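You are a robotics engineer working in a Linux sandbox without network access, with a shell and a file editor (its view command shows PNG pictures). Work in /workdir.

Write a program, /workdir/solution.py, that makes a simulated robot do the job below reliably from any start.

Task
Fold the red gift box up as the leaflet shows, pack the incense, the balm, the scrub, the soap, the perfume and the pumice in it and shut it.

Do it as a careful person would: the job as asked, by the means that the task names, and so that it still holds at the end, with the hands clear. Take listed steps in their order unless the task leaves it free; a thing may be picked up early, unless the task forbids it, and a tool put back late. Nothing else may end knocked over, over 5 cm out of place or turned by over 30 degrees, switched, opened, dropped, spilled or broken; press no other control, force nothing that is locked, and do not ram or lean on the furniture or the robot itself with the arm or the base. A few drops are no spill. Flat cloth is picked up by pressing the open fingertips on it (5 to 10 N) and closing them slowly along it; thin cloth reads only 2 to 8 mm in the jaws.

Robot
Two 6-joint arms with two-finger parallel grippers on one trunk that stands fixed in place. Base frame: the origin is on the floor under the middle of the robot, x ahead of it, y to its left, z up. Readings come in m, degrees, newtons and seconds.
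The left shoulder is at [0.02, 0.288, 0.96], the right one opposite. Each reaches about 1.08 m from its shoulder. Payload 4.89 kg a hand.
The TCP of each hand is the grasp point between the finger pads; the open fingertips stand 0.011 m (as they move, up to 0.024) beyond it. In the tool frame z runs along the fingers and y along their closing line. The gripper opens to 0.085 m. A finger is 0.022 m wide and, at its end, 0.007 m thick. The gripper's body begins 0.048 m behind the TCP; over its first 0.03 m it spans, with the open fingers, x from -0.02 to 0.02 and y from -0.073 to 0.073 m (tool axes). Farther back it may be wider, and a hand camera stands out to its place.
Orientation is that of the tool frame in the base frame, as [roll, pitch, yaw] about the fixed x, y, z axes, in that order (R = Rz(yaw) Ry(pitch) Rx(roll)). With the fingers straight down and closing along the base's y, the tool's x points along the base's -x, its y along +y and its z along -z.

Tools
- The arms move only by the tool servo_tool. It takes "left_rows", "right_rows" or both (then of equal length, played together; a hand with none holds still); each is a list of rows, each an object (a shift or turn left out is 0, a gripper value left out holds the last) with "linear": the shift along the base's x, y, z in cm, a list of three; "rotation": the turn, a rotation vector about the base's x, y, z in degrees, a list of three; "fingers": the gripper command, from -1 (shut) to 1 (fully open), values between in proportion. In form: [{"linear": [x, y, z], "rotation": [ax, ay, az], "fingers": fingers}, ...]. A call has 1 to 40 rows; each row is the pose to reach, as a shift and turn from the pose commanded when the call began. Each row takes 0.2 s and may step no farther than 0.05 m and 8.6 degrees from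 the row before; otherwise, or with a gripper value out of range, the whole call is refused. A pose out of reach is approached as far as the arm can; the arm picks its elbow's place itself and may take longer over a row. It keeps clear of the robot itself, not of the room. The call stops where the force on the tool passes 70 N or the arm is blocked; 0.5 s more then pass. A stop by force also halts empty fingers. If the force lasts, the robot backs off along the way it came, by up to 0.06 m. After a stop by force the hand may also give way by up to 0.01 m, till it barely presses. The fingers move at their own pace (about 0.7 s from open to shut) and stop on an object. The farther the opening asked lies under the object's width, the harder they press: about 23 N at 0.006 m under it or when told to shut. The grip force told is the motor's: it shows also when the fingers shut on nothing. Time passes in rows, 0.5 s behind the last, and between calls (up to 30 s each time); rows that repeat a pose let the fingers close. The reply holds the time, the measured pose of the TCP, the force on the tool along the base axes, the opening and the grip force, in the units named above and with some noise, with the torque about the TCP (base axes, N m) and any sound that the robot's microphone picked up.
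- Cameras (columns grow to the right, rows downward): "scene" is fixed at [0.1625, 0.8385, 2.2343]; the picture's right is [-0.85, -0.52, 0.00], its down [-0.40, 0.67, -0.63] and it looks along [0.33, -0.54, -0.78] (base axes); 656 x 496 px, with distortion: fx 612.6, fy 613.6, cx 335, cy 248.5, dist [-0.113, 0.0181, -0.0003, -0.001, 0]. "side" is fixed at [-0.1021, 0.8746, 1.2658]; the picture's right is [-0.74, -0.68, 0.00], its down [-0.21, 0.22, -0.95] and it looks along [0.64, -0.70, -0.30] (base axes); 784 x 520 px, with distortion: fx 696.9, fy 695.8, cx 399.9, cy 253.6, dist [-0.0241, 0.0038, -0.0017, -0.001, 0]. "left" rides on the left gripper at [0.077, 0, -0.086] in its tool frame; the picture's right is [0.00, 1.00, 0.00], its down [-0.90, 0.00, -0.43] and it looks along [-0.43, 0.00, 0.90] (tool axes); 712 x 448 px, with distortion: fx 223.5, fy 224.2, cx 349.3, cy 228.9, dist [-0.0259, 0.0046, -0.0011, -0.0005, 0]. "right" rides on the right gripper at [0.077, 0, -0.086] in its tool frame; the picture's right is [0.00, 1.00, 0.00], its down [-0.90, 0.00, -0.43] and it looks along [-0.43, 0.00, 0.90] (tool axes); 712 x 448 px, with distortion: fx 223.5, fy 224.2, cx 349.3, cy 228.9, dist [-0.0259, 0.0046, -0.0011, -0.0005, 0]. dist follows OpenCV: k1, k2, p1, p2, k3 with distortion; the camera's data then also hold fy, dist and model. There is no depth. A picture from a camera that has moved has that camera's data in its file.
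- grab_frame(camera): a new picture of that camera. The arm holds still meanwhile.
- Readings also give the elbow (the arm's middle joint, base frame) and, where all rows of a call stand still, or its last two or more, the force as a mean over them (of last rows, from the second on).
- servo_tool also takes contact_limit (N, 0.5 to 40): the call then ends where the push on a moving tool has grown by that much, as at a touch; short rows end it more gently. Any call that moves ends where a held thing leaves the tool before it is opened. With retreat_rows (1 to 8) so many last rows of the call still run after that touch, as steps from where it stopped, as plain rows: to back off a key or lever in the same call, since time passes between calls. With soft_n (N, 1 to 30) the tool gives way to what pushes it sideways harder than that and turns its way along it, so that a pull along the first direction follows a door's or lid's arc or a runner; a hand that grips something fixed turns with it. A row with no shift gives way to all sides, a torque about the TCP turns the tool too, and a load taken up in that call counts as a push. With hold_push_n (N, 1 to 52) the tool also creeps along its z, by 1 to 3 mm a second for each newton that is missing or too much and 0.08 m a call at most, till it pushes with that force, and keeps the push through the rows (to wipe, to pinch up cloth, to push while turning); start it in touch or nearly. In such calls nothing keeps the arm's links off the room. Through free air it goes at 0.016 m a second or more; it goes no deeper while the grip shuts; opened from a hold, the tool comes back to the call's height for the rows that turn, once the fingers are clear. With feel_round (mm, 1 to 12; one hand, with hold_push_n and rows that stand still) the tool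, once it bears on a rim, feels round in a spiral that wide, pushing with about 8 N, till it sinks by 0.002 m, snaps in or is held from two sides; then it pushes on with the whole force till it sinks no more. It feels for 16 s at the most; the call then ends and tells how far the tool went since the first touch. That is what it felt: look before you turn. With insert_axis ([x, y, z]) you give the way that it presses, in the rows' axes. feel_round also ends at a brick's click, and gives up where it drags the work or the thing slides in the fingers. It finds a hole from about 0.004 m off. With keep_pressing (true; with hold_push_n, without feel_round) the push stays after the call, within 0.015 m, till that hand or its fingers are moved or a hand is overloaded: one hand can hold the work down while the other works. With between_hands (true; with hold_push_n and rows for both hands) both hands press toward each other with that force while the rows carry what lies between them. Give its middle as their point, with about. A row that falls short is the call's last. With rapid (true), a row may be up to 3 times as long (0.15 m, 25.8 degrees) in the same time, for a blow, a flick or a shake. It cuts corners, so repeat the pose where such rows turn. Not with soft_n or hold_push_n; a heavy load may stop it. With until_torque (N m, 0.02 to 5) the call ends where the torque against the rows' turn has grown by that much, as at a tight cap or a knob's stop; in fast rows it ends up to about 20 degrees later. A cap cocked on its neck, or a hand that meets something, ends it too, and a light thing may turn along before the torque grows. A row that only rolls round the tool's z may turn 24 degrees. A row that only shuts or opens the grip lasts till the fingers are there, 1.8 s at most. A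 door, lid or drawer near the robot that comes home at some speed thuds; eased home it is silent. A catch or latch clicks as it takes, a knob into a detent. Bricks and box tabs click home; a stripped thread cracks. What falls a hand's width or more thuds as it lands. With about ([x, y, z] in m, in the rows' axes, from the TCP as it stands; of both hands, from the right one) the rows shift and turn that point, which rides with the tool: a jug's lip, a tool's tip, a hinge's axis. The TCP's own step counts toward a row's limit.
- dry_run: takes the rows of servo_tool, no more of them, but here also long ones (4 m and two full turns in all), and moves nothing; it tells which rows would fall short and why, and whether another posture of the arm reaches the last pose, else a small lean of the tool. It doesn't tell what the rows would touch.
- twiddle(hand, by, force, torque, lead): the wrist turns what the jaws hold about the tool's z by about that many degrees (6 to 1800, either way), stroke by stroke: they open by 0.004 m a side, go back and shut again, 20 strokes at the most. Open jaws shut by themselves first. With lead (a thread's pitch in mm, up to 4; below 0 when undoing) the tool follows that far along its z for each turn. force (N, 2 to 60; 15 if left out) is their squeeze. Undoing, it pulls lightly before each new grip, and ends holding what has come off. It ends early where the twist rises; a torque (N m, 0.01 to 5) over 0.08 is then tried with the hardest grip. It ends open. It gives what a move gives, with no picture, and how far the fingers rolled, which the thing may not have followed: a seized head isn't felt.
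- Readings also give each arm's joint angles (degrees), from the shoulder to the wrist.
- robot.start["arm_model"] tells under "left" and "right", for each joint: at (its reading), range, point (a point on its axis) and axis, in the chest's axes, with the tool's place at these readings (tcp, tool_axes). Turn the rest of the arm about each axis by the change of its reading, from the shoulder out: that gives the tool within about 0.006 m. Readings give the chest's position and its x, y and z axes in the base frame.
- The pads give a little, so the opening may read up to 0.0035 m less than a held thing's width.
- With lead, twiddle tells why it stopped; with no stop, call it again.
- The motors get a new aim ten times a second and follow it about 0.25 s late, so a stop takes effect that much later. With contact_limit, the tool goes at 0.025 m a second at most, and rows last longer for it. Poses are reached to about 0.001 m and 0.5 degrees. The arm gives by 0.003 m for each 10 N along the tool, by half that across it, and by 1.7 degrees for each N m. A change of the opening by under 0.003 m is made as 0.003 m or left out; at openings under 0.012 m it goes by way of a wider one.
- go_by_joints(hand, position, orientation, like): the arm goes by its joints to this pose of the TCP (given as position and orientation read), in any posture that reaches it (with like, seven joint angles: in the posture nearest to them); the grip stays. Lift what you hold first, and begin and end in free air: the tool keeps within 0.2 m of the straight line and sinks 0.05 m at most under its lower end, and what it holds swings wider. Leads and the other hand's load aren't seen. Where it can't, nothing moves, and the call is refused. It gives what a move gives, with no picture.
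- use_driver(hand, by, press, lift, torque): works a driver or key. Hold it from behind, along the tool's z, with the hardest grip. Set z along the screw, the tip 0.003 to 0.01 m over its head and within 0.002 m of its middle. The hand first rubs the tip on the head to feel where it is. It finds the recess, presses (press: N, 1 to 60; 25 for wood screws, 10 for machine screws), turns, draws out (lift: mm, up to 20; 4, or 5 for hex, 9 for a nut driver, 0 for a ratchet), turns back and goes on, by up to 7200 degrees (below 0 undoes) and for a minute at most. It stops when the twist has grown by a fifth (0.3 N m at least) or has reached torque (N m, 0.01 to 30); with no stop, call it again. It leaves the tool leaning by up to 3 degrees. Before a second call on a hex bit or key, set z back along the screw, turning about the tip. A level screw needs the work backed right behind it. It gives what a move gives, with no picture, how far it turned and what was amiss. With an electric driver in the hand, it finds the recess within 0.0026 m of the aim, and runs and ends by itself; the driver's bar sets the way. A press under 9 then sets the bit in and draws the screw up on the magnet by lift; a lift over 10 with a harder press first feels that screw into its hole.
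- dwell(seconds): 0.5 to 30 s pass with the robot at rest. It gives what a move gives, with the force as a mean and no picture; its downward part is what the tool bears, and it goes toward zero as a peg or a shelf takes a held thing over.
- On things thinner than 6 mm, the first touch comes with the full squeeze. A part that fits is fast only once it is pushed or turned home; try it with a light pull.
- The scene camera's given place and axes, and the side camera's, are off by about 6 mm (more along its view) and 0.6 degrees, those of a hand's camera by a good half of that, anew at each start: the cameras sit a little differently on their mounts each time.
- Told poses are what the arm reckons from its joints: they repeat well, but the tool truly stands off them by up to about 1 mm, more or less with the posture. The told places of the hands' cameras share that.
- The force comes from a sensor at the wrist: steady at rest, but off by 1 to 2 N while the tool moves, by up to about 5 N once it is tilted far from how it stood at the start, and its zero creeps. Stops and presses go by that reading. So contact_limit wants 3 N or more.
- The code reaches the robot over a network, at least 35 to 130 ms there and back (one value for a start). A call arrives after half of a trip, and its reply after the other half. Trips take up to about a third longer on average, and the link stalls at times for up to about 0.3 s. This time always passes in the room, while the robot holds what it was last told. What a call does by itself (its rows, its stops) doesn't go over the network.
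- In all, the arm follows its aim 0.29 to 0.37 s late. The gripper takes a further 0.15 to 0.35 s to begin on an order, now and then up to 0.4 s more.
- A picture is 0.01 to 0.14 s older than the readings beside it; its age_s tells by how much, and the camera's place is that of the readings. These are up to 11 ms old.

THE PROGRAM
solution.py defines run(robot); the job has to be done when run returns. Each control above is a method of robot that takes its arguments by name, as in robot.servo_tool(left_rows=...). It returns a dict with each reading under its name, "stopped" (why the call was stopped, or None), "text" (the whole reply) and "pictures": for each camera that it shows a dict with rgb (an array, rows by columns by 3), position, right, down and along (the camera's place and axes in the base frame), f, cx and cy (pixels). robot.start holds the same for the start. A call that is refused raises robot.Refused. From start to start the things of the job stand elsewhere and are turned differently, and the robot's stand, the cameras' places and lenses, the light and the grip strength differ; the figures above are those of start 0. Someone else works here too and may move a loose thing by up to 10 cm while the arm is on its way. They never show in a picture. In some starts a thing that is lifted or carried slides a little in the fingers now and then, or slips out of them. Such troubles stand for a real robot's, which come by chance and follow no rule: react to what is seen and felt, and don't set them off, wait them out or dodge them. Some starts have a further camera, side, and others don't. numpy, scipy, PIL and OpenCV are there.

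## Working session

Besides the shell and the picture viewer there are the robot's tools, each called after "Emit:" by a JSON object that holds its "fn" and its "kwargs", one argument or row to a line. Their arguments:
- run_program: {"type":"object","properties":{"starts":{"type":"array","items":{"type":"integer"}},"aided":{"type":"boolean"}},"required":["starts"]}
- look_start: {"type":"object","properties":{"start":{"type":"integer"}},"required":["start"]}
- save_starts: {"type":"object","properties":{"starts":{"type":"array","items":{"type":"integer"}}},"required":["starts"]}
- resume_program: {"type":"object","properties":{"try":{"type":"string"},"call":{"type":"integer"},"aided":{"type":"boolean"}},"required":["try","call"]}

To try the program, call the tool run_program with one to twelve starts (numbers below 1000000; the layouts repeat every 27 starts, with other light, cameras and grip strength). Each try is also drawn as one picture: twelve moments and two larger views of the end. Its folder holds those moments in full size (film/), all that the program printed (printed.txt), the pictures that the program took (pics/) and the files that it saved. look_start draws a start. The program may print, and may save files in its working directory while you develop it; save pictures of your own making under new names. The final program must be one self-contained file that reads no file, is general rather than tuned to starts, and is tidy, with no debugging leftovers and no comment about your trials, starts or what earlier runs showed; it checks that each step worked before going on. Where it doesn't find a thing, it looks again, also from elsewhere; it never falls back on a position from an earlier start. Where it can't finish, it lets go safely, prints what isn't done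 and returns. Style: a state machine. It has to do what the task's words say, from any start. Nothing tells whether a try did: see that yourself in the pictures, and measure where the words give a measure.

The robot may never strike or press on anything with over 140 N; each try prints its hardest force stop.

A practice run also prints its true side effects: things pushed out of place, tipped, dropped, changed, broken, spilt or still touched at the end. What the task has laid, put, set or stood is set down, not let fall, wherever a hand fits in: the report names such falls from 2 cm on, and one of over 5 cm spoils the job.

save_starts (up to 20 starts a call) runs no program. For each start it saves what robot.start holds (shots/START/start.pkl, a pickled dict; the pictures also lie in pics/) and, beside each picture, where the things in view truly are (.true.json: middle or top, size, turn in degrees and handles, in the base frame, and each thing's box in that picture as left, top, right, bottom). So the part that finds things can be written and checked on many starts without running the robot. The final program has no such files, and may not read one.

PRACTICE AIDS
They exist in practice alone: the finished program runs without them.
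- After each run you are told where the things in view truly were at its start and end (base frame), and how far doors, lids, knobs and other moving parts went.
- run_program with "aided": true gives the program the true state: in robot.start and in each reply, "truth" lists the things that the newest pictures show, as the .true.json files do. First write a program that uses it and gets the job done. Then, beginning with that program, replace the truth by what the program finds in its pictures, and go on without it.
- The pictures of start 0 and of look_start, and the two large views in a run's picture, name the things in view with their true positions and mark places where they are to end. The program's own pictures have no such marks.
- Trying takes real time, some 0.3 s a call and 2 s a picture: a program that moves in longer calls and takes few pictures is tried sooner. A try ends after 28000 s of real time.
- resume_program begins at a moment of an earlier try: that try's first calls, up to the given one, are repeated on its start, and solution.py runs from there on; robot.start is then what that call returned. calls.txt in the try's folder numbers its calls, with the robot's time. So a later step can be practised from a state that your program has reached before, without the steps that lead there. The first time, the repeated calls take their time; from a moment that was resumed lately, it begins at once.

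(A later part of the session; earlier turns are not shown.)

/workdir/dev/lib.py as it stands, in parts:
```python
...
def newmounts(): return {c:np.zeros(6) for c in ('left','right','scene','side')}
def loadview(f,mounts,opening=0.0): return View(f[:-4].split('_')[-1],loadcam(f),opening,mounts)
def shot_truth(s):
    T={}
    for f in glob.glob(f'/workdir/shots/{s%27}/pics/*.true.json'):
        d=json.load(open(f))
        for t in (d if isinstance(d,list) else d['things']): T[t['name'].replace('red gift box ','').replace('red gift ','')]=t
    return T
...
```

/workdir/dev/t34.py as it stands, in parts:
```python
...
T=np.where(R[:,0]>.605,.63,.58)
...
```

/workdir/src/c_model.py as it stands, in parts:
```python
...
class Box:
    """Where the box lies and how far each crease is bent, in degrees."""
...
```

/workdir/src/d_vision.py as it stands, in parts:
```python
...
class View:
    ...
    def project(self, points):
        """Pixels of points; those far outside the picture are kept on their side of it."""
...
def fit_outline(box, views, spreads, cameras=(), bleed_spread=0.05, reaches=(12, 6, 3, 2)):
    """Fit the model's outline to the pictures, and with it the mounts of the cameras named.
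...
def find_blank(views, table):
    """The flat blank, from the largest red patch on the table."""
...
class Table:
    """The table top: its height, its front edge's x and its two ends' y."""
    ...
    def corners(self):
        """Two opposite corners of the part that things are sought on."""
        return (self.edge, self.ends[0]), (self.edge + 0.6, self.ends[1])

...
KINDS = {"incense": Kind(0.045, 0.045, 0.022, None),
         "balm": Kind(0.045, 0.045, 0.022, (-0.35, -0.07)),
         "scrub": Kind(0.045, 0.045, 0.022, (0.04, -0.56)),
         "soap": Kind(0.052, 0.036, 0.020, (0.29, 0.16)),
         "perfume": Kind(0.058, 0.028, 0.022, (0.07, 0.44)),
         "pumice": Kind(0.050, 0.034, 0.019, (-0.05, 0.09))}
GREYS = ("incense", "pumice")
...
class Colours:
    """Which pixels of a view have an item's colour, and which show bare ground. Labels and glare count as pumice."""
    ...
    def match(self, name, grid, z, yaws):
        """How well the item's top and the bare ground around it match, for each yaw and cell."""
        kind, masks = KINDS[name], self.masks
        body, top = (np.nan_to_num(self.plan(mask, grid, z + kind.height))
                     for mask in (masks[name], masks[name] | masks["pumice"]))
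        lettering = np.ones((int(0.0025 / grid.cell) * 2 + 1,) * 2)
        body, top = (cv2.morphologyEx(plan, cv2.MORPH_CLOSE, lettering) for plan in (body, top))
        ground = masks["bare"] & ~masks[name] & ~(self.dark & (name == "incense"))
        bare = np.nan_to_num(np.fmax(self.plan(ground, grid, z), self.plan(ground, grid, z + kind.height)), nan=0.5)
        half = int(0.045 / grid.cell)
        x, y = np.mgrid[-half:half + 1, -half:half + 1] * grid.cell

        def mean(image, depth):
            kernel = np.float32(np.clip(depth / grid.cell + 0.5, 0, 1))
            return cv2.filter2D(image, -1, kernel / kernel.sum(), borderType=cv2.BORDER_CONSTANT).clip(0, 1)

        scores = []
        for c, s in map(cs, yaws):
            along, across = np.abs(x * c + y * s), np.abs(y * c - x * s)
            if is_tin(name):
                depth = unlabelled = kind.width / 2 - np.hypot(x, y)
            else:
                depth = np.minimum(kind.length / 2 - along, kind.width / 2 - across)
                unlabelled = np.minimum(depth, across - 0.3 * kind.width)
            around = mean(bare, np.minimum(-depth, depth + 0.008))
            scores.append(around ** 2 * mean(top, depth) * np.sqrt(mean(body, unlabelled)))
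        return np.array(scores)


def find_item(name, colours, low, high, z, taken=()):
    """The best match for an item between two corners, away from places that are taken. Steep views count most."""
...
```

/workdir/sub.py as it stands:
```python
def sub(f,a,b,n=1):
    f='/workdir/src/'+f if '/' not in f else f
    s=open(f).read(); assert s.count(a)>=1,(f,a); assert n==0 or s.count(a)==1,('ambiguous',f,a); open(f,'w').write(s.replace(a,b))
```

View /tmp/v.png

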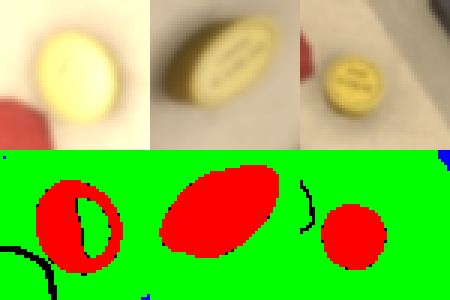

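```bash
cd /workdir && ls runs/060_start244 | head -20; ls runs/060_start244/pics | wc -l; ls runs/060_start244/pics | tail -30; head -c 600 runs/060_start244/pics/410_left.json; echo; head -20 runs/060_start244/calls.txt | cut -c1-200; cat src/g_pack.py; grep -l "sight\|hover" dev/*.py
```

```text
calls.txt
film
film.png
pics
printed.txt
solution.py
208
457_right.json
457_right.png
460_left.json
460_left.png
461_right.json
461_right.png
463_right.json
463_right.png
474_right.json
474_right.png
476_left.json
476_left.png
477_right.json
477_right.png
479_right.json
479_right.png
492_right.json
492_right.png
494_left.json
494_left.png
495_right.json
495_right.png
497_left.json
497_left.png
498_right.json
498_right.png
526_left.json
526_left.png
527_right.json
527_right.png
{"position": [1.0195, 0.2619, 0.9631], "right": [-0.8668, -0.4987, -0.0001], "down": [-0.4962, 0.8626, 0.098], "along": [-0.0488, 0.085, -0.9952], "f": 223.5, "cx": 349.3, "cy": 228.9, "fy": 224.2, "dist": [-0.0259, 0.0046, -0.0011, -0.0005, 0], "model": "radial", "age_s": 0.122}
1 3.1 s servo_tool
2 3.1 s grab_frame
3 3.2 s grab_frame
4 7.9 s servo_tool
5 10.1 s servo_tool
6 11.6 s servo_tool
7 13.0 s servo_tool
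8 14.5 s servo_tool
9 16.1 s servo_tool
10 20.1 s servo_tool
11 20.2 s grab_frame
12 20.3 s grab_frame
13 20.8 s grab_frame
14 38.9 s servo_tool
15 40.6 s servo_tool
16 42.0 s servo_tool
17 43.5 s servo_tool
18 44.9 s servo_tool
19 46.4 s servo_tool
20 47.8 s servo_tool


# --- Packing ----------------------------------------------------------------------------------------------------------

# spin: from the item's length to the camera's side; short: how far before the item's middle the fingers end
Grasp = namedtuple("Grasp", "hand spin lean width short upright")
# Where each item is meant to lie on the floor panel, and by how much it may be moved from there.
SLOTS = {"incense": (-0.055, 0.022), "balm": (0.0, 0.030), "scrub": (0.055, 0.022),
         "soap": (-0.049, -0.034), "perfume": (0.0, -0.031), "pumice": (0.049, -0.034)}
SLOT_SHIFTS = [0] + [sign * shift for shift in (0.003, 0.007, 0.015, 0.03, 0.055, 0.08, 0.105) for sign in (1, -1)]
WIDE, NARROW = 0.022, 0.006  # how much wider than an item the fingers open
EMPTY = 0.012  # fingers that shut farther hold no item


def grasps_of(name):
    """The ways to hold an item. Only the upright ones fit into the box; the others reach farther.

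    The last, at full stretch, take a block by its near end."""
    kind, skews = KINDS[name], range(-30, 46, 15) if is_tin(name) else (0, -12, 12)
    for quarter in range(4):
        width, depth = (kind.length, kind.width) if quarter % 2 else (kind.width, kind.length)
        for skew, lean in itertools.product(skews, range(-30, 41, 10)):
            upright = -10 <= lean <= 20 and width == kind.width and (is_tin(name) or not skew)
            yield Grasp(None, 90 * quarter + skew, lean, width, 0.0, upright)
        for skew in (0, -12, 12, -24, 24):
            yield Grasp(None, 90 * quarter + skew, 50, width, 0.0 if is_tin(name) else depth / 2 - 0.012, False)


def grasp_pose(item, grasp, room):
    """The pose that holds an item, with the fingers open by `room`. They lean only about their closing line."""
    side, along = (np.r_[cs(item.yaw + spin), 0] for spin in (grasp.spin, 90 * round(grasp.spin / 90)))
    c, s = cs(grasp.lean)
    R = tool_axes(-UP * c + side * s, side)
    tips = item.p + 0.014 * UP - grasp.short * along + R[:, 2] * (0.008 - HALF_FINGER * abs(s)) / c
    return tips_at(tips, R, grasp.width)._replace(w=grasp.width + room)


def clearance(pose, points):
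    """How far points stay from the hand's fingers, body and camera."""
    x, y, z = ((points - tips_of(pose)) @ pose.R).T
    y, back = np.abs(y), -z
    outer = pose.w / 2 + np.interp(back, [0.015, 0.051, 0.09], [PAD, 0.031, 0.055])
    fingers = [np.abs(x) - np.interp(back, [0.03, 0.06, 0.1], [HALF_FINGER, 0.02, 0.04]), y - outer, z]
    camera = [np.abs(x - 0.06) - 0.04, y - 0.03, 0.075 - back]
    return min(np.max(part, axis=0).min(initial=1.0) for part in (fingers, camera))


class Packer:
    """Picks items up and sets them down."""

    def __init__(self, arms, scene):
        self.arms, self.scene = arms, scene
        self.held = None

    def reaches(self, hand, pose, box):
        """Whether the arm gets to a pose and back, clear of the table, the room beyond its ends and the raised lid."""
        arms, ends = self.arms, np.add(self.scene.table.ends, (0.035, -0.02))
        if not all(arms.reaches(hand, shifted(pose, by), ends) for by in (0, 0.04 * UP, -0.09 * pose.R[:, 2])):
            return False
        forearm = arms.forearm(hand, pose)
        return forearm[:, 2].min() > self.scene.table.z + 0.09 and cKDTree(box.edges()).query(forearm)[0].min() > 0.08

    def park(self, *hands):
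        """Take hands up and out of the way."""
        arms, level = self.arms, self.scene.table.z
        poses = {hand: overview_pose(hand, OVERVIEW, level) for hand in hands}
        paths = {hand: arms.way_over(hand, pose, level + 0.25)
                 for hand, pose in poses.items() if np.linalg.norm(pose.p - arms.aim[hand].p) > 0.01}
        if paths:
            arms.move_both(paths)

    def grasp_for(self, item, box, upright=False):
        """The best way to take an item, and how wide to open; None if there is none."""
        points, options = self.scene.obstacles(item.name, box), []
        nearer = "left" if item.p[1] > 0 else "right"
        points = points[np.linalg.norm(points[:, :2] - item.p[:2], axis=1) < 0.2]
        for grasp, room in itertools.product(grasps_of(item.name), (WIDE, WIDE / 2)):
            gap = clearance(grasp_pose(item, grasp, room), points)
            if gap > -0.008 and (grasp.upright or not upright):
                skewed = grasp.spin % 90 > 0 and not is_tin(item.name)
                cost = abs(grasp.lean) / 10 + 4 * (not grasp.upright) + 3 * skewed + 2 * (room < WIDE)
                cost += 1000 * max(0.005 - gap, 0) + 0.5 * cs(item.yaw + grasp.spin)[0]
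                options += [(cost + 6 * (hand != nearer), grasp._replace(hand=hand), room) for hand in HANDS]
        for _, grasp, room in sorted(options, key=lambda option: option[0]):
            if self.reaches(grasp.hand, grasp_pose(item, grasp, room), box):
                return grasp, room
        return None

    def level_between(self, a, b):
        """How high a hand with an item has to pass between two points."""
        edges = self.scene.box.edges()
        line = np.linspace(a[:2], b[:2], 12)
        near = np.linalg.norm(edges[:, None, :2] - line, axis=2).min(axis=1) < 0.07
        return max(edges[near, 2].max(initial=0), self.scene.table.z + 0.018) + 0.047

    def low_way(self, hand, pose):
        """Poses that carry a load to above a pose, no higher than the things below require."""
        rows = [self.arms.aim[hand]] + self.arms.rows_through(hand, self.arms.way_over(hand, pose, 0))
        levels = [self.level_between(a.p, b.p) for a, b in zip(rows[:1] + rows, rows[1:] + rows[-1:])]
        levels = np.minimum(np.maximum.accumulate(levels), np.maximum.accumulate(levels[::-1])[::-1])
        return [at_height(row, level) for row, level in zip(rows, levels)]

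    def hover(self, name):
        """Bring a hand over an item, until its camera finds the item where the hand expects it."""
        arms, scene = self.arms, self.scene
        for _ in range(4):
            item = scene.items[name]
            plan = self.grasp_for(item, scene.box)
            if not plan:
                raise Trouble("the %s can't be reached" % name)
            grasp, room = plan
            pose = grasp_pose(item, grasp, room)
            pose = shifted(pose, -0.09 * pose.R[:, 2])
            self.park(*(hand for hand in HANDS if hand != grasp.hand))
            level = self.level_between(arms.aim[grasp.hand].p, pose.p) + 0.03
            arms.arrive(grasp.hand, *arms.way_over(grasp.hand, pose, level))
            found = scene.sight(grasp.hand, name)
            if not found:
                raise Trouble("the %s is not where it was" % name)
            twist = (found.yaw - item.yaw + 90) % 180 - 90
            scene.items[name] = found._replace(yaw=item.yaw + twist)
            if np.linalg.norm(found.p - item.p) < 0.008 and abs(twist) < 8:
                return grasp, room
        raise Trouble("the %s doesn't stay in one place" % name)

    def take(self, name, grasp, room):
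        """Feel down round an item, shut the fingers on it and lift it."""
        arms, hand = self.arms, grasp.hand
        pose = grasp_pose(self.scene.items[name], grasp, room)
        arms.arrive(hand, shifted(pose, -0.09 * pose.R[:, 2]), shifted(pose, -0.06 * pose.R[:, 2]))
        if arms.touch(hand, pose.p - arms.aim[hand].p, limit=6, step=0.005):
            if np.linalg.norm(arms.aim[hand].p - pose.p) > 0.005:
                raise Trouble("a finger came down on something at the %s" % name)
            arms.move(hand, shifted(pose, 0.003 * UP))
        arms.grip(hand, 0.0)
        arms.move(hand, arms.aim[hand], rest=1)
        widths = [grasp.width] + [KINDS[name].height] * (name in self.scene.fallen)
        if not any(-0.006 < arms.measured(hand).w - width < 0.003 for width in widths):
            arms.grip(hand, pose.w)
            raise Trouble("the %s is not between the fingers" % name)
        arms.carrying, self.held = True, (name, grasp)
        arms.move(hand, shifted(arms.aim[hand], 0.03 * UP), step=0.015)

    def set_down(self, item, grasp, slid=0.016):
        """Carry what the hand holds to where `item` is to lie, feel it onto the ground and let go.

        It may have `slid` down in the fingers; a touch that comes sooner still is one on something else."""
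        arms, hand = self.arms, grasp.hand
        pose = grasp_pose(item, grasp, NARROW)
        arms.arrive(hand, *self.low_way(hand, pose._replace(w=0.0)))
        if arms.measured(hand).w < EMPTY:
            raise Trouble("the %s has slipped from the fingers" % item.name)
        early = arms.touch(hand, pose.p + 0.006 * UP - arms.aim[hand].p, limit=6, step=0.005)
        if not early and not arms.touch(hand, -0.02 * UP, limit=4, step=0.002):
            raise Trouble("the %s met no ground" % item.name)
        if arms.aim[hand].p[2] > pose.p[2] + slid:
            raise Trouble("the %s came down on something" % item.name)
        arms.grip(hand, pose.w)
        arms.carrying, self.held = False, None
        self.scene.items[item.name] = item
        arms.arrive(hand, *[shifted(arms.aim[hand], -back * pose.R[:, 2]) for back in (0.03, 0.09)], step=0.015)

    def put_back(self):
        """What a hand still holds goes back to where it was taken from; what it has lost is noted as fallen."""
        arms, scene, (name, grasp) = self.arms, self.scene, self.held
        arms.carrying = False
        arms.move(grasp.hand, arms.aim[grasp.hand], rest=6)
        arms.carrying = arms.measured(grasp.hand).w > EMPTY
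        if arms.carrying:
            self.set_down(scene.items[name], grasp, slid=np.inf)
        else:
            scene.items[name] = scene.items[name]._replace(p=np.append(arms.aim[grasp.hand].p[:2], scene.table.z))
            scene.fallen.add(name)
            self.held = None

    def spot_for(self, name, grasp, in_the_way, is_handy):
        """The nearest free place on the table where an item is out of the way and handy."""
        box, table = self.scene.box, self.scene.table
        item, points = self.scene.items[name], self.scene.obstacles(name, box)
        grid = Grid((table.edge + 0.06, table.ends[0] + 0.07), (table.edge + 0.4, table.ends[1] - 0.07), 0.015)
        spots = grid.xy.reshape(-1, 2)
        gaps = cKDTree(points[:, :2]).query(spots)[0]
        order = np.argsort(np.linalg.norm(spots - item.p[:2], axis=1) + 3 * np.maximum(0.075 - gaps, 0))
        for spot in spots[order][gaps[order] > 0.045]:
            moved = item._replace(p=np.append(spot, table.z))
            if not in_the_way(moved, 0.02):
                for yaw in item.yaw + np.array([0, 30, -30, 60, -60, 90, -90, 135, -135, 180]):
                    moved = moved._replace(yaw=yaw)
                    pose = grasp_pose(moved, grasp, NARROW)
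                    if clearance(pose, points) > 0.01 and self.reaches(grasp.hand, pose, box):
                        if all(is_handy(shifted(moved, by * AHEAD)) for by in (0.02, 0)):
                            return moved
        raise Trouble("there is no free place for the %s" % name)

    def slot_for(self, name, grasp):
        """Where the item goes in the box: its slot, or the nearest place with room for it and the hand; else None."""
        box = self.scene.box
        points = self.scene.obstacles(name, box)
        points = points[np.linalg.norm(points[:, :2] - box.origin[:2], axis=1) < 0.25]
        tree, options = cKDTree(points[points[:, 2] < box.origin[2] + 0.03, :2]), []
        for du, dv, quarter in itertools.product(SLOT_SHIFTS, SLOT_SHIFTS, range(4)):
            place = box.at(SLOTS[name][0] + du, SLOTS[name][1] + dv, CARD)
            item = Item(name, place, box.heading + 90 * quarter - grasp.spin, 1.0)
            if is_inside(box, item, 0.0):
                gap = min(clearance(grasp_pose(item, grasp, NARROW), points) + 0.002,
                          tree.query(item_rim(item)[:, :2])[0].min())
                if gap > 0.002 and tree.query(item.p[:2])[0] > KINDS[name].width / 2 + 0.002:
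                    cost = np.hypot(du, dv) + 0.05 * (quarter % 2 != is_tin(name)) + 3 * max(0.005 - gap, 0)
                    options.append((cost, item))
        for _, item in sorted(options, key=lambda option: option[0]):
            if self.reaches(grasp.hand, grasp_pose(item, grasp, NARROW), box):
                return item
        return None


def is_inside(box, item, slack):
    """Whether an item lies on the floor panel, within the part that the lid's wings and flap leave free."""
    return (np.abs(box.local(item_rim(item))) < np.add((0.087, 0.062, 0.03), slack)).all()
dev/t16.py
dev/t21.py
```

```bash
cd /workdir/dev && cat > t39.py <<'E'
from lib import *
import os
from multiprocessing import Pool
src_new=open('/workdir/src/d_vision.py').read(); src_old=open('/workdir/bak/src13/d_vision.py').read()
def cls(src):
    g=dict(globals()); exec(src,g); return g['Colours']
CN,CO=cls(src_new),cls(src_old)
def probe(d):
    n=int(d.split('start')[1]); T=shot_truth(n)
    allf=sorted(f for f in glob.glob(d+'/pics/*.png') if not os.path.basename(f).startswith('000'))
    m=newmounts(); V=[loadview(f,m) for f in allf[:4]]
    box=find_blank(V[:2],0.75); box.origin[2]=0.74; box=fit_outline(box,V[:4],{"x":.01,"y":.01,"heading":2},reaches=(12,8,6))[0]
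    table=Table(V[:4],box); out=[]; seen=Counter()
    far=Box([3,3,.74],0)
    for f in allf[4:]:
        if 'scene' in f: continue
        j=json.load(open(f[:-4]+'.json')); p=np.array(j['position']); R=np.column_stack([j['right'],j['down'],j['along']])
        toolz=0.9*R[:,2]-0.43*R[:,1]; toolx=-0.43*R[:,2]-0.9*R[:,1]
        tcp=p-0.077*toolx+0.086*toolz; aim=tcp+0.09*toolz
        for name in NAMES:
            c=np.array(T[name]['centre'])
            if np.linalg.norm(aim[:2]-c[:2])<0.02 and abs(aim[2]-0.755)<0.02 and not seen[name]:
                seen[name]+=1
                v=loadview(f,m,0.067); r=[]
                for C in (CO,CN):
                    it=find_item(name,[C(v,table,far)],c[:2]-.03,c[:2]+.03,.74); r.append((it.score,it.p[:2]-c[:2],it.yaw))
                out.append((name,n,os.path.basename(f),r))
    return out
NAMES=sys.argv[1].split(',')
D=sorted(glob.glob('/workdir/runs/05[156]_start*')+glob.glob('/workdir/runs/060_start*'))
R=sum(Pool(4).map(probe,D),[])
for name in NAMES:
    r=[x for x in R if x[0]==name]; print(name,len(r))
    for k,l in enumerate(('old','new')):
        s=np.array([x[3][k][0] for x in r]); e=np.array([np.linalg.norm(x[3][k][1]) for x in r])
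        print('  ',l,'low',[(r[i][1],r[i][2][:3],'%.2f'%s[i]) for i in np.argsort(s)[:4]],'med %.2f'%np.median(s),'err med %.4f 90%% %.4f'%(np.median(e),np.percentile(e,90)))
    dd=np.array([np.linalg.norm(x[3][0][1]-x[3][1][1]) for x in r]); print('   shift med %.4f max %.4f'%(np.median(dd),dd.max()),r[dd.argmax()][1:3])
E
export OMP_NUM_THREADS=1 OPENBLAS_NUM_THREADS=1; time python t39.py incense,balm,scrub,soap,perfume,pumice
```

```text
incense 37
   old low [(228, '020', '0.72'), (134, '377', '0.73'), (226, '371', '0.74'), (241, '020', '0.74')] med 0.81 err med 0.0024 90% 0.0049
   new low [(228, '020', '0.72'), (134, '377', '0.73'), (226, '371', '0.74'), (241, '020', '0.74')] med 0.81 err med 0.0024 90% 0.0049
   shift med 0.0000 max 0.0000 (127, '348_left.png')
balm 35
   old low [(239, '390', '0.83'), (242, '414', '0.83'), (132, '417', '0.85'), (238, '020', '0.85')] med 0.88 err med 0.0029 90% 0.0052
   new low [(239, '390', '0.83'), (242, '414', '0.84'), (132, '417', '0.85'), (238, '020', '0.86')] med 0.89 err med 0.0029 90% 0.0053
   shift med 0.0000 max 0.0007 (133, '452_left.png')
scrub 36
   old low [(244, '410', '0.36'), (217, '427', '0.49'), (132, '036', '0.64'), (134, '415', '0.69')] med 0.80 err med 0.0028 90% 0.0051
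   new low [(244, '410', '0.58'), (132, '036', '0.65'), (134, '415', '0.70'), (238, '410', '0.73')] med 0.83 err med 0.0029 90% 0.0052
   shift med 0.0006 max 0.0007 (217, '427_left.png')
soap 35
   old low [(134, '434', '0.43'), (242, '452', '0.47'), (220, '020', '0.48'), (217, '020', '0.53')] med 0.78 err med 0.0033 90% 0.0060
   new low [(134, '434', '0.43'), (242, '452', '0.47'), (220, '020', '0.48'), (217, '020', '0.54')] med 0.79 err med 0.0033 90% 0.0060
   shift med 0.0000 max 0.0007 (233, '420_right.png')
perfume 36
   old low [(134, '451', '0.61'), (129, '036', '0.63'), (233, '437', '0.63'), (216, '037', '0.65')] med 0.71 err med 0.0032 90% 0.0063
   new low [(134, '451', '0.62'), (233, '437', '0.67'), (129, '036', '0.67'), (216, '037', '0.67')] med 0.74 err med 0.0034 90% 0.0063
   shift med 0.0000 max 0.0010 (236, '532_right.png')
pumice 37
   old low [(217, '479', '0.46'), (242, '020', '0.47'), (220, '460', '0.65'), (245, '474', '0.67')] med 0.81 err med 0.0037 90% 0.0065
   new low [(217, '479', '0.46'), (242, '020', '0.47'), (220, '460', '0.65'), (245, '474', '0.67')] med 0.81 err med 0.0037 90% 0.0065
   shift med 0.0000 max 0.0000 (127, '440_right.png')
real	0m46.251s
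user	1m25.730s
sys	0m3.277s
```

```bash
cd /workdir/dev && cat > t40.py <<'E'
from lib import *
import os
cases=[('soap',134,434),('soap',242,452),('soap',220,20),('soap',217,20),('pumice',217,479),('pumice',242,20),('scrub',244,410),('scrub',132,36)]
ims=[]
for name,n,k in cases:
    d=sorted(glob.glob('/workdir/runs/05[156]_start%d'%n)+glob.glob('/workdir/runs/060_start%d'%n))[0]; T=shot_truth(n)
    allf=sorted(f for f in glob.glob(d+'/pics/*.png') if not os.path.basename(f).startswith('000'))
    m=newmounts(); V=[loadview(f,m) for f in allf[:4]]
    box=find_blank(V[:2],0.75); box.origin[2]=0.74; box=fit_outline(box,V[:4],{"x":.01,"y":.01,"heading":2},reaches=(12,8,6))[0]
    table=Table(V[:4],box); v=loadview(glob.glob(d+'/pics/%03d_*.png'%k)[0],m,.067); c=Colours(v,table,Box([3,3,.74],0))
    p=np.array(T[name]['centre']); x,y=np.int32(v.project(np.r_[p[:2],.76])); s=(slice(y-50,y+50),slice(x-50,x+50))
    it=find_item(name,[c],p[:2]-.03,p[:2]+.03,.74); print(name,n,'%.2f'%it.score,it.p[:2]-p[:2],v.rgb[y,x+8].round(),v.rgb[y,x+48].round())
    a=np.uint8(v.rgb.clip(0,255))[s][:,:,::-1]; kk=np.dstack([np.uint8(k[s])*255 for k in (c.masks['pumice'],c.masks['bare'],c.masks[name])]); ims.append(cv2.resize(np.vstack([a,kk]),None,fx=1.6,fy=1.6,interpolation=0))
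cv2.imwrite('/tmp/v.png',np.hstack(ims))
E
export OMP_NUM_THREADS=1 OPENBLAS_NUM_THREADS=1; python t40.py
```

```text
soap 134 0.43 [-0.0063  0.001 ] [136. 122. 104.] [190. 169. 141.]
soap 242 0.47 [-0.0044  0.003 ] [103.  84.  65.] [184. 155. 125.]
soap 220 0.48 [-0.0017 -0.001 ] [147. 127. 101.] [126.  96.  76.]
soap 217 0.54 [-0.003 -0.001] [125. 114.  95.] [173. 158. 130.]
pumice 217 0.46 [0.0004 0.005 ] [100.  88.  68.] [130. 111.  81.]
pumice 242 0.47 [-0.0024  0.0064] [149. 125. 102.] [167. 139. 106.]
scrub 244 0.58 [-0.0023 -0.0017] [204. 192. 139.] [190. 180. 153.]
scrub 132 0.65 [ 0.0017 -0.001 ] [139. 123.  48.] [153. 145. 116.]
```

View /tmp/v.png

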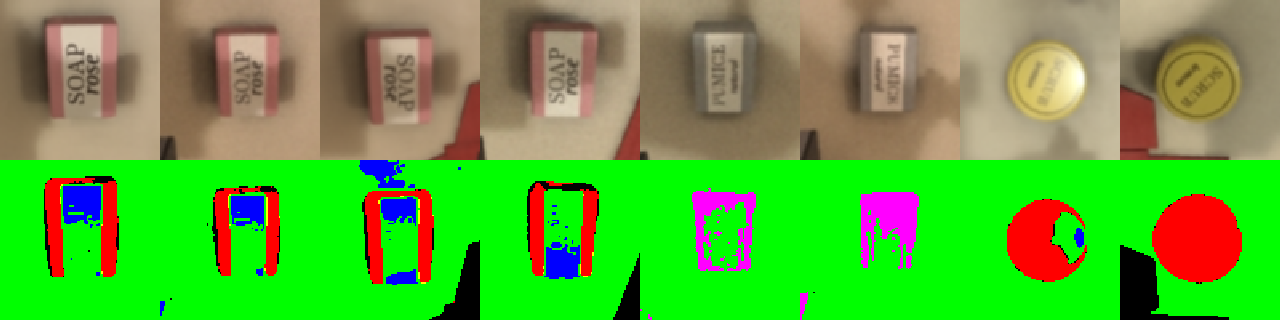

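```bash
cd /workdir && python - <<'E'
from sub import sub
sub('src/d_vision.py',"""        lettering = np.ones((int(0.0025 / grid.cell) * 2 + 1,) * 2)
        body, top = (cv2.morphologyEx(plan, cv2.MORPH_CLOSE, lettering) for plan in (body, top))
""","""        lettering, label = (np.ones((int(size / grid.cell) * 2 + 1,) * 2) for size in (0.0025, 0.014))
        body, top = (cv2.morphologyEx(plan, cv2.MORPH_CLOSE, lettering) for plan in (body, top))
        if name not in GREYS:
            top = np.maximum(top, cv2.morphologyEx(body, cv2.MORPH_CLOSE, label))
""")
E
cd dev && export OMP_NUM_THREADS=1 OPENBLAS_NUM_THREADS=1 && python t39.py balm,scrub,soap,perfume && time python t38.py balm,scrub,soap,perfume f
```

```text
balm 35
   old low [(239, '390', '0.83'), (242, '414', '0.83'), (132, '417', '0.85'), (238, '020', '0.85')] med 0.88 err med 0.0029 90% 0.0052
   new low [(239, '390', '0.83'), (242, '414', '0.84'), (132, '417', '0.85'), (238, '020', '0.86')] med 0.89 err med 0.0029 90% 0.0053
   shift med 0.0000 max 0.0007 (133, '452_left.png')
scrub 36
   old low [(244, '410', '0.36'), (217, '427', '0.49'), (132, '036', '0.64'), (134, '415', '0.69')] med 0.80 err med 0.0028 90% 0.0051
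   new low [(132, '036', '0.65'), (134, '415', '0.70'), (244, '410', '0.71'), (238, '410', '0.73')] med 0.83 err med 0.0030 90% 0.0052
   shift med 0.0006 max 0.0007 (217, '427_left.png')
soap 35
   old low [(134, '434', '0.43'), (242, '452', '0.47'), (220, '020', '0.48'), (217, '020', '0.53')] med 0.78 err med 0.0033 90% 0.0060
   new low [(134, '434', '0.65'), (235, '414', '0.69'), (245, '441', '0.70'), (242, '452', '0.71')] med 0.79 err med 0.0033 90% 0.0057
   shift med 0.0000 max 0.0007 (134, '434_right.png')
perfume 36
   old low [(134, '451', '0.61'), (129, '036', '0.63'), (233, '437', '0.63'), (216, '037', '0.65')] med 0.71 err med 0.0032 90% 0.0063
   new low [(134, '451', '0.62'), (233, '437', '0.67'), (129, '036', '0.67'), (216, '037', '0.67')] med 0.74 err med 0.0034 90% 0.0063
   shift med 0.0000 max 0.0010 (236, '532_right.png')
balm low [(221, '0.66'), (131, '0.66'), (238, '0.66'), (223, '0.67')] med 0.85 maxerr 0.012 false [(241, '0.17'), (227, '0.15')]
scrub low [(240, '0.55'), (223, '0.59'), (238, '0.62'), (230, '0.63')] med 0.74 maxerr 0.011 false [(241, '0.21'), (217, '0.19')]
soap low [(241, '0.50'), (219, '0.57'), (222, '0.60'), (229, '0.64')] med 0.76 maxerr 0.013 false [(230, '0.31'), (134, '0.29')]
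perfume low [(233, '0.51'), (240, '0.53'), (216, '0.54'), (134, '0.55')] med 0.65 maxerr 0.011 false [(133, '0.41'), (223, '0.41')]
real	3m18.598s
user	6m8.066s
sys	0m9.434s
```

```bash
cd /workdir/dev && cat > t41.py <<'E'
from lib import *
import os
from multiprocessing import Pool
def probe(d):
    n=int(d.split('start')[1]); T=shot_truth(n)
    fs=sorted(f for f in glob.glob(d+'/pics/*.png') if not os.path.basename(f).startswith('000'))[:5]
    if 'scene' not in fs[4]: fs[4]=d+'/pics/000_scene.png'
    m=newmounts(); V=[loadview(f,m) for f in fs]
    box=find_blank(V[:2],0.75); box.origin[2]=0.74; box=fit_outline(box,V[:4],{"x":.01,"y":.01,"heading":2},reaches=(12,8,6))[0]
    table=Table(V[:4],box); C=[Colours(v,table,box) for v in V]; out={}
    def crops(p):
        ims=[]
        for v in V:
            x,y=v.project(np.r_[p,.76]); a=cv2.getRectSubPix(np.uint8(v.rgb.clip(0,255))[:,:,::-1].copy(),(60,60),(float(x),float(y)))
            if not (0<x<v.rgb.shape[1] and 0<y<v.rgb.shape[0]): a[:]=0
            ims.append(cv2.resize(a,None,fx=2,fy=2))
        return np.hstack(ims)
    for name in NAMES:
        p=np.array(T[name]['centre'][:2]); others=[np.array(T[k]['centre']) for k in KINDS if k!=name]
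        it=find_item(name,C,p-.03,p+.03,.74)
        false=find_item(name,C,*table.corners(),.74,others+[p+(a,b) for a in (-.015,.015) for b in (-.015,.015)])
        out[name]=(it.score,false.score,crops(p),crops(false.p[:2]),p,false.p[:2])
    return n,out
NAMES=sys.argv[1].split(',')
D=sorted(glob.glob('/workdir/runs/05[156]_start*')+glob.glob('/workdir/runs/060_start*'))
R=Pool(4).map(probe,D); rows=[]
for name in NAMES:
    lows=sorted(R,key=lambda r:r[1][name][0])[:3]; fal=sorted(R,key=lambda r:r[1][name][0]-r[1][name][1])[:3]
    for (n,o),(k,f) in zip(lows,fal):
        print(name,'low',n,'%.2f'%o[name][0],o[name][4],'| closest false',k,'%.2f vs true %.2f'%(f[name][1],f[name][0]),f[name][5])
        rows.append(np.hstack([o[name][2],np.full((120,10,3),255,np.uint8),f[name][3]]))
cv2.imwrite('/tmp/v.png',np.vstack(rows))
E
export OMP_NUM_THREADS=1 OPENBLAS_NUM_THREADS=1; time python t41.py incense,pumice
```

```text
incense low 231 0.36 [0.652 0.295] | closest false 231 0.15 vs true 0.36 [0.6559 0.2661]
incense low 228 0.42 [0.667 0.267] | closest false 228 0.14 vs true 0.42 [0.6705 0.2319]
incense low 232 0.51 [0.7   0.209] | closest false 232 0.12 vs true 0.51 [ 1.0501 -0.3135]
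pumice low 128 0.65 [ 1.029 -0.258] | closest false 128 0.45 vs true 0.65 [ 1.1978 -0.65  ]
pumice low 216 0.69 [ 0.659 -0.367] | closest false 241 0.54 vs true 0.75 [0.643  0.4959]
pumice low 229 0.71 [ 1.004 -0.407] | closest false 236 0.58 vs true 0.83 [1.1353 0.4102]
real	1m51.280s
user	3m24.958s
sys	0m9.034s
```

View /tmp/v.png

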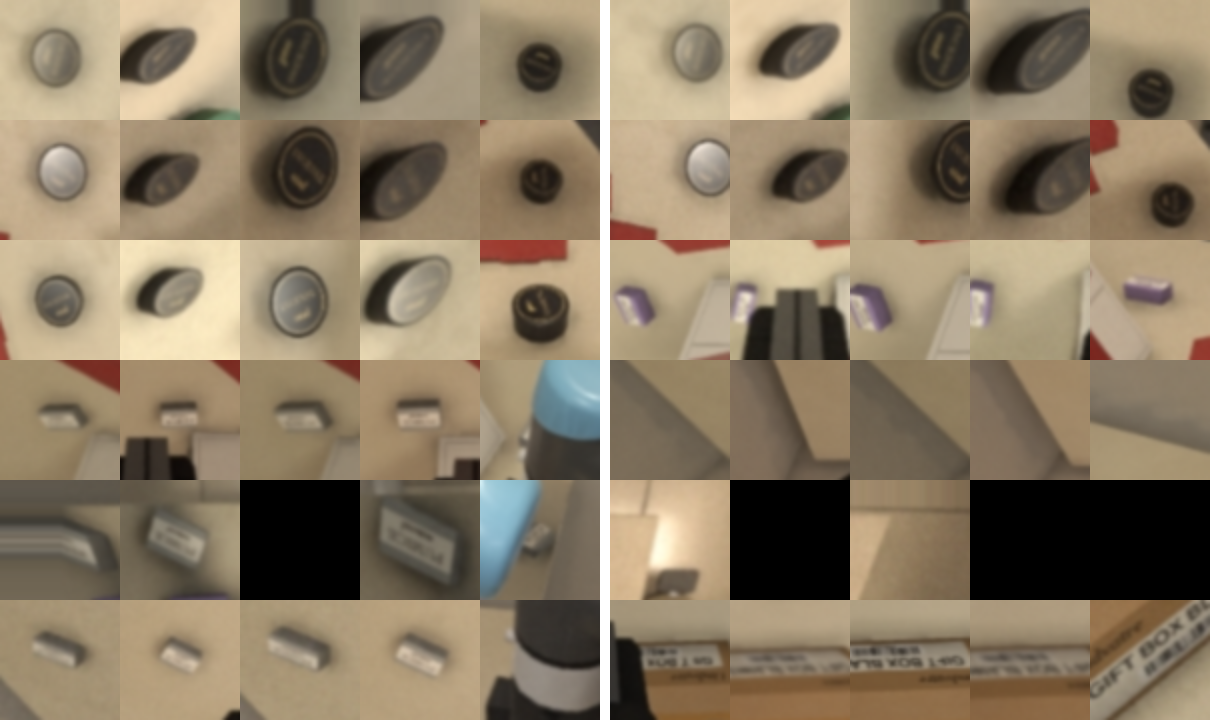

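```bash
cd /workdir/dev && cat > t42.py <<'E'
from lib import *
import os
from multiprocessing import Pool
def probe(d):
    n=int(d.split('start')[1]); T=shot_truth(n)
    fs=sorted(f for f in glob.glob(d+'/pics/*.png') if not os.path.basename(f).startswith('000'))[:5]
    if 'scene' not in fs[4]: fs[4]=d+'/pics/000_scene.png'
    m=newmounts(); V=[loadview(f,m) for f in fs]
    box=find_blank(V[:2],0.75); box.origin[2]=0.74; box=fit_outline(box,V[:4],{"x":.01,"y":.01,"heading":2},reaches=(12,8,6))[0]
    table=Table(V[:4],box); C=[Colours(v,table,box) for v in V]; out={}
    for name in NAMES:
        p=np.array(T[name]['centre'][:2]); others=[np.array(T[k]['centre']) for k in KINDS if k!=name and (k not in GREYS or name=='pumice')]
        tr=[find_item(name,[c],p-.03,p+.03,.74).score for c in C]
        fa=[find_item(name,[c],*table.corners(),.74,others+[p+(a,b) for a in (-.02,.02) for b in (-.02,.02)]).score for c in C] if FALSE else tr
        out[name]=(np.array(tr),np.array(fa))
    return n,out
NAMES=sys.argv[1].split(','); FALSE=len(sys.argv)>2
D=sorted(glob.glob('/workdir/runs/05[156]_start*')+glob.glob('/workdir/runs/060_start*'))
R=Pool(4).map(probe,D)
for name in NAMES:
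    print(name,'best single low',[(n,'%.2f'%o[name][0].max()) for n,o in sorted(R,key=lambda r:r[1][name][0].max())[:3]],'false',[(n,int(o[name][1].argmax()),'%.2f'%o[name][1].max()) for n,o in sorted(R,key=lambda r:-r[1][name][1].max())[:4]])
for n,o in R:
    if n in (231,228,232) and 'incense' in o: print(n,o['incense'][0].round(2))
E
export OMP_NUM_THREADS=1 OPENBLAS_NUM_THREADS=1; time python t42.py incense,balm,scrub,soap,perfume,pumice f
```

```text
incense best single low [(240, '0.80'), (243, '0.83'), (220, '0.84')] false [(225, 4, '0.88'), (221, 0, '0.88'), (244, 0, '0.88'), (216, 4, '0.88')]
balm best single low [(239, '0.84'), (131, '0.84'), (242, '0.85')] false [(238, 0, '0.90'), (216, 2, '0.90'), (228, 4, '0.90'), (235, 0, '0.90')]
scrub best single low [(134, '0.76'), (239, '0.77'), (217, '0.77')] false [(132, 1, '0.85'), (219, 2, '0.83'), (227, 2, '0.83'), (240, 1, '0.83')]
soap best single low [(219, '0.70'), (222, '0.72'), (241, '0.73')] false [(232, 3, '0.86'), (231, 3, '0.85'), (243, 1, '0.85'), (220, 3, '0.84')]
perfume best single low [(240, '0.61'), (129, '0.62'), (232, '0.62')] false [(220, 3, '0.81'), (221, 3, '0.81'), (131, 3, '0.81'), (224, 1, '0.75')]
pumice best single low [(228, '0.76'), (220, '0.77'), (232, '0.79')] false [(235, 3, '0.88'), (219, 3, '0.87'), (224, 3, '0.86'), (217, 3, '0.86')]
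228 [0.   0.7  0.53 0.71 0.85]
231 [0.01 0.79 0.42 0.68 0.86]
232 [0.69 0.5  0.46 0.42 0.86]
real	6m31.233s
user	11m35.109s
sys	0m45.542s
```

```bash
cd /workdir/dev && sed -i 's/for a in (-.02,.02) for b in (-.02,.02)/for a in (-.025,0,.025) for b in (-.025,0,.025)/' t42.py && export OMP_NUM_THREADS=1 OPENBLAS_NUM_THREADS=1; time python t42.py incense,balm,scrub,soap,perfume,pumice f; cat ../src/a_geom.py | head -85
```

```text
incense best single low [(240, '0.80'), (243, '0.83'), (220, '0.84')] false [(244, 3, '0.55'), (227, 3, '0.54'), (217, 3, '0.54'), (239, 3, '0.54')]
balm best single low [(239, '0.84'), (131, '0.84'), (242, '0.85')] false [(242, 4, '0.27'), (131, 3, '0.26'), (227, 4, '0.26'), (234, 4, '0.25')]
scrub best single low [(134, '0.76'), (239, '0.77'), (217, '0.77')] false [(237, 1, '0.42'), (226, 1, '0.42'), (131, 1, '0.41'), (228, 1, '0.39')]
soap best single low [(219, '0.70'), (222, '0.72'), (241, '0.73')] false [(221, 4, '0.64'), (230, 4, '0.58'), (131, 4, '0.56'), (234, 4, '0.55')]
perfume best single low [(240, '0.61'), (129, '0.62'), (232, '0.62')] false [(227, 4, '0.54'), (232, 4, '0.51'), (242, 4, '0.47'), (221, 4, '0.45')]
pumice best single low [(228, '0.76'), (220, '0.77'), (232, '0.79')] false [(227, 4, '0.71'), (242, 4, '0.69'), (127, 4, '0.64'), (237, 4, '0.61')]
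228 [0.   0.7  0.53 0.71 0.85]
231 [0.01 0.79 0.42 0.68 0.86]
232 [0.69 0.5  0.46 0.42 0.86]
"""Fold the red gift box as its leaflet shows, pack the six things into it and shut it.

The hands' cameras find the blank, the table's edge and the things. The blank is slid to the table's front edge and
folded crease by crease: one hand pins it while the other swings a panel past the angle that it springs back from.
A model of the blank, fitted to the red outline in the pictures, tells after each step how the panels stand.
`Job`, at the end, is the state machine. Lengths are in metres, angles in degrees and forces in newtons.
"""
import itertools
import re
from collections import Counter, namedtuple

import cv2
import numpy as np
from scipy.optimize import least_squares
from scipy.spatial import cKDTree
from scipy.spatial.transform import Rotation

HANDS = ("left", "right")
UP = np.array([0.0, 0.0, 1.0])
AHEAD = np.array([1.0, 0.0, 0.0])
HALF_FINGER, PAD = 0.011, 0.007  # half a finger's width, and its thickness
Pose = namedtuple("Pose", "p R w")  # TCP position, tool axes as columns, opening


class Trouble(Exception):
    """A step did not work."""


class Astray(Trouble):
    """The box doesn't lie where it can be worked on."""


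def unit(v):
    v = np.asarray(v, float)
    return v / np.linalg.norm(v)


def turn(axis, degrees):
    """The matrix of a turn about an axis."""
    return Rotation.from_rotvec(unit(axis) * np.radians(degrees)).as_matrix()


def cs(degrees):
    """Cosine and sine."""
    return np.cos(np.radians(degrees)), np.sin(np.radians(degrees))


def tool_axes(fingers, camera):
    """Tool orientation from where the fingers point and the side that the camera is on."""
    z = unit(fingers)
    x = unit(camera - z * (camera @ z))
    return np.column_stack([x, np.cross(z, x), z])


def tip_reach(opening):
    """How far the fingertips stand beyond the TCP; they swing forward as they close."""
    return np.sqrt(0.0575 ** 2 - (opening / 2 - 0.0057) ** 2) - 0.033


def tips_at(point, R, opening):
    """The pose that puts the middle between the two fingertips' ends at a point."""
    return Pose(point - R[:, 2] * tip_reach(opening), R, opening)


def tips_of(pose):
    """The middle between the two fingertips' ends."""
    return pose.p + pose.R[:, 2] * tip_reach(pose.w)


def shifted(pose, by):
    return pose._replace(p=pose.p + by)


def at_height(pose, z):
    return pose._replace(p=np.append(pose.p[:2], z))


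def steps(a, b, size):
    """Values after a, up to and including b, at most `size` apart."""
    return np.linspace(a, b, int(np.ceil(abs(b - a) / size - 1e-9)) + 1)[1:]
real	6m47.661s
user	12m1.986s
sys	0m44.579s
```

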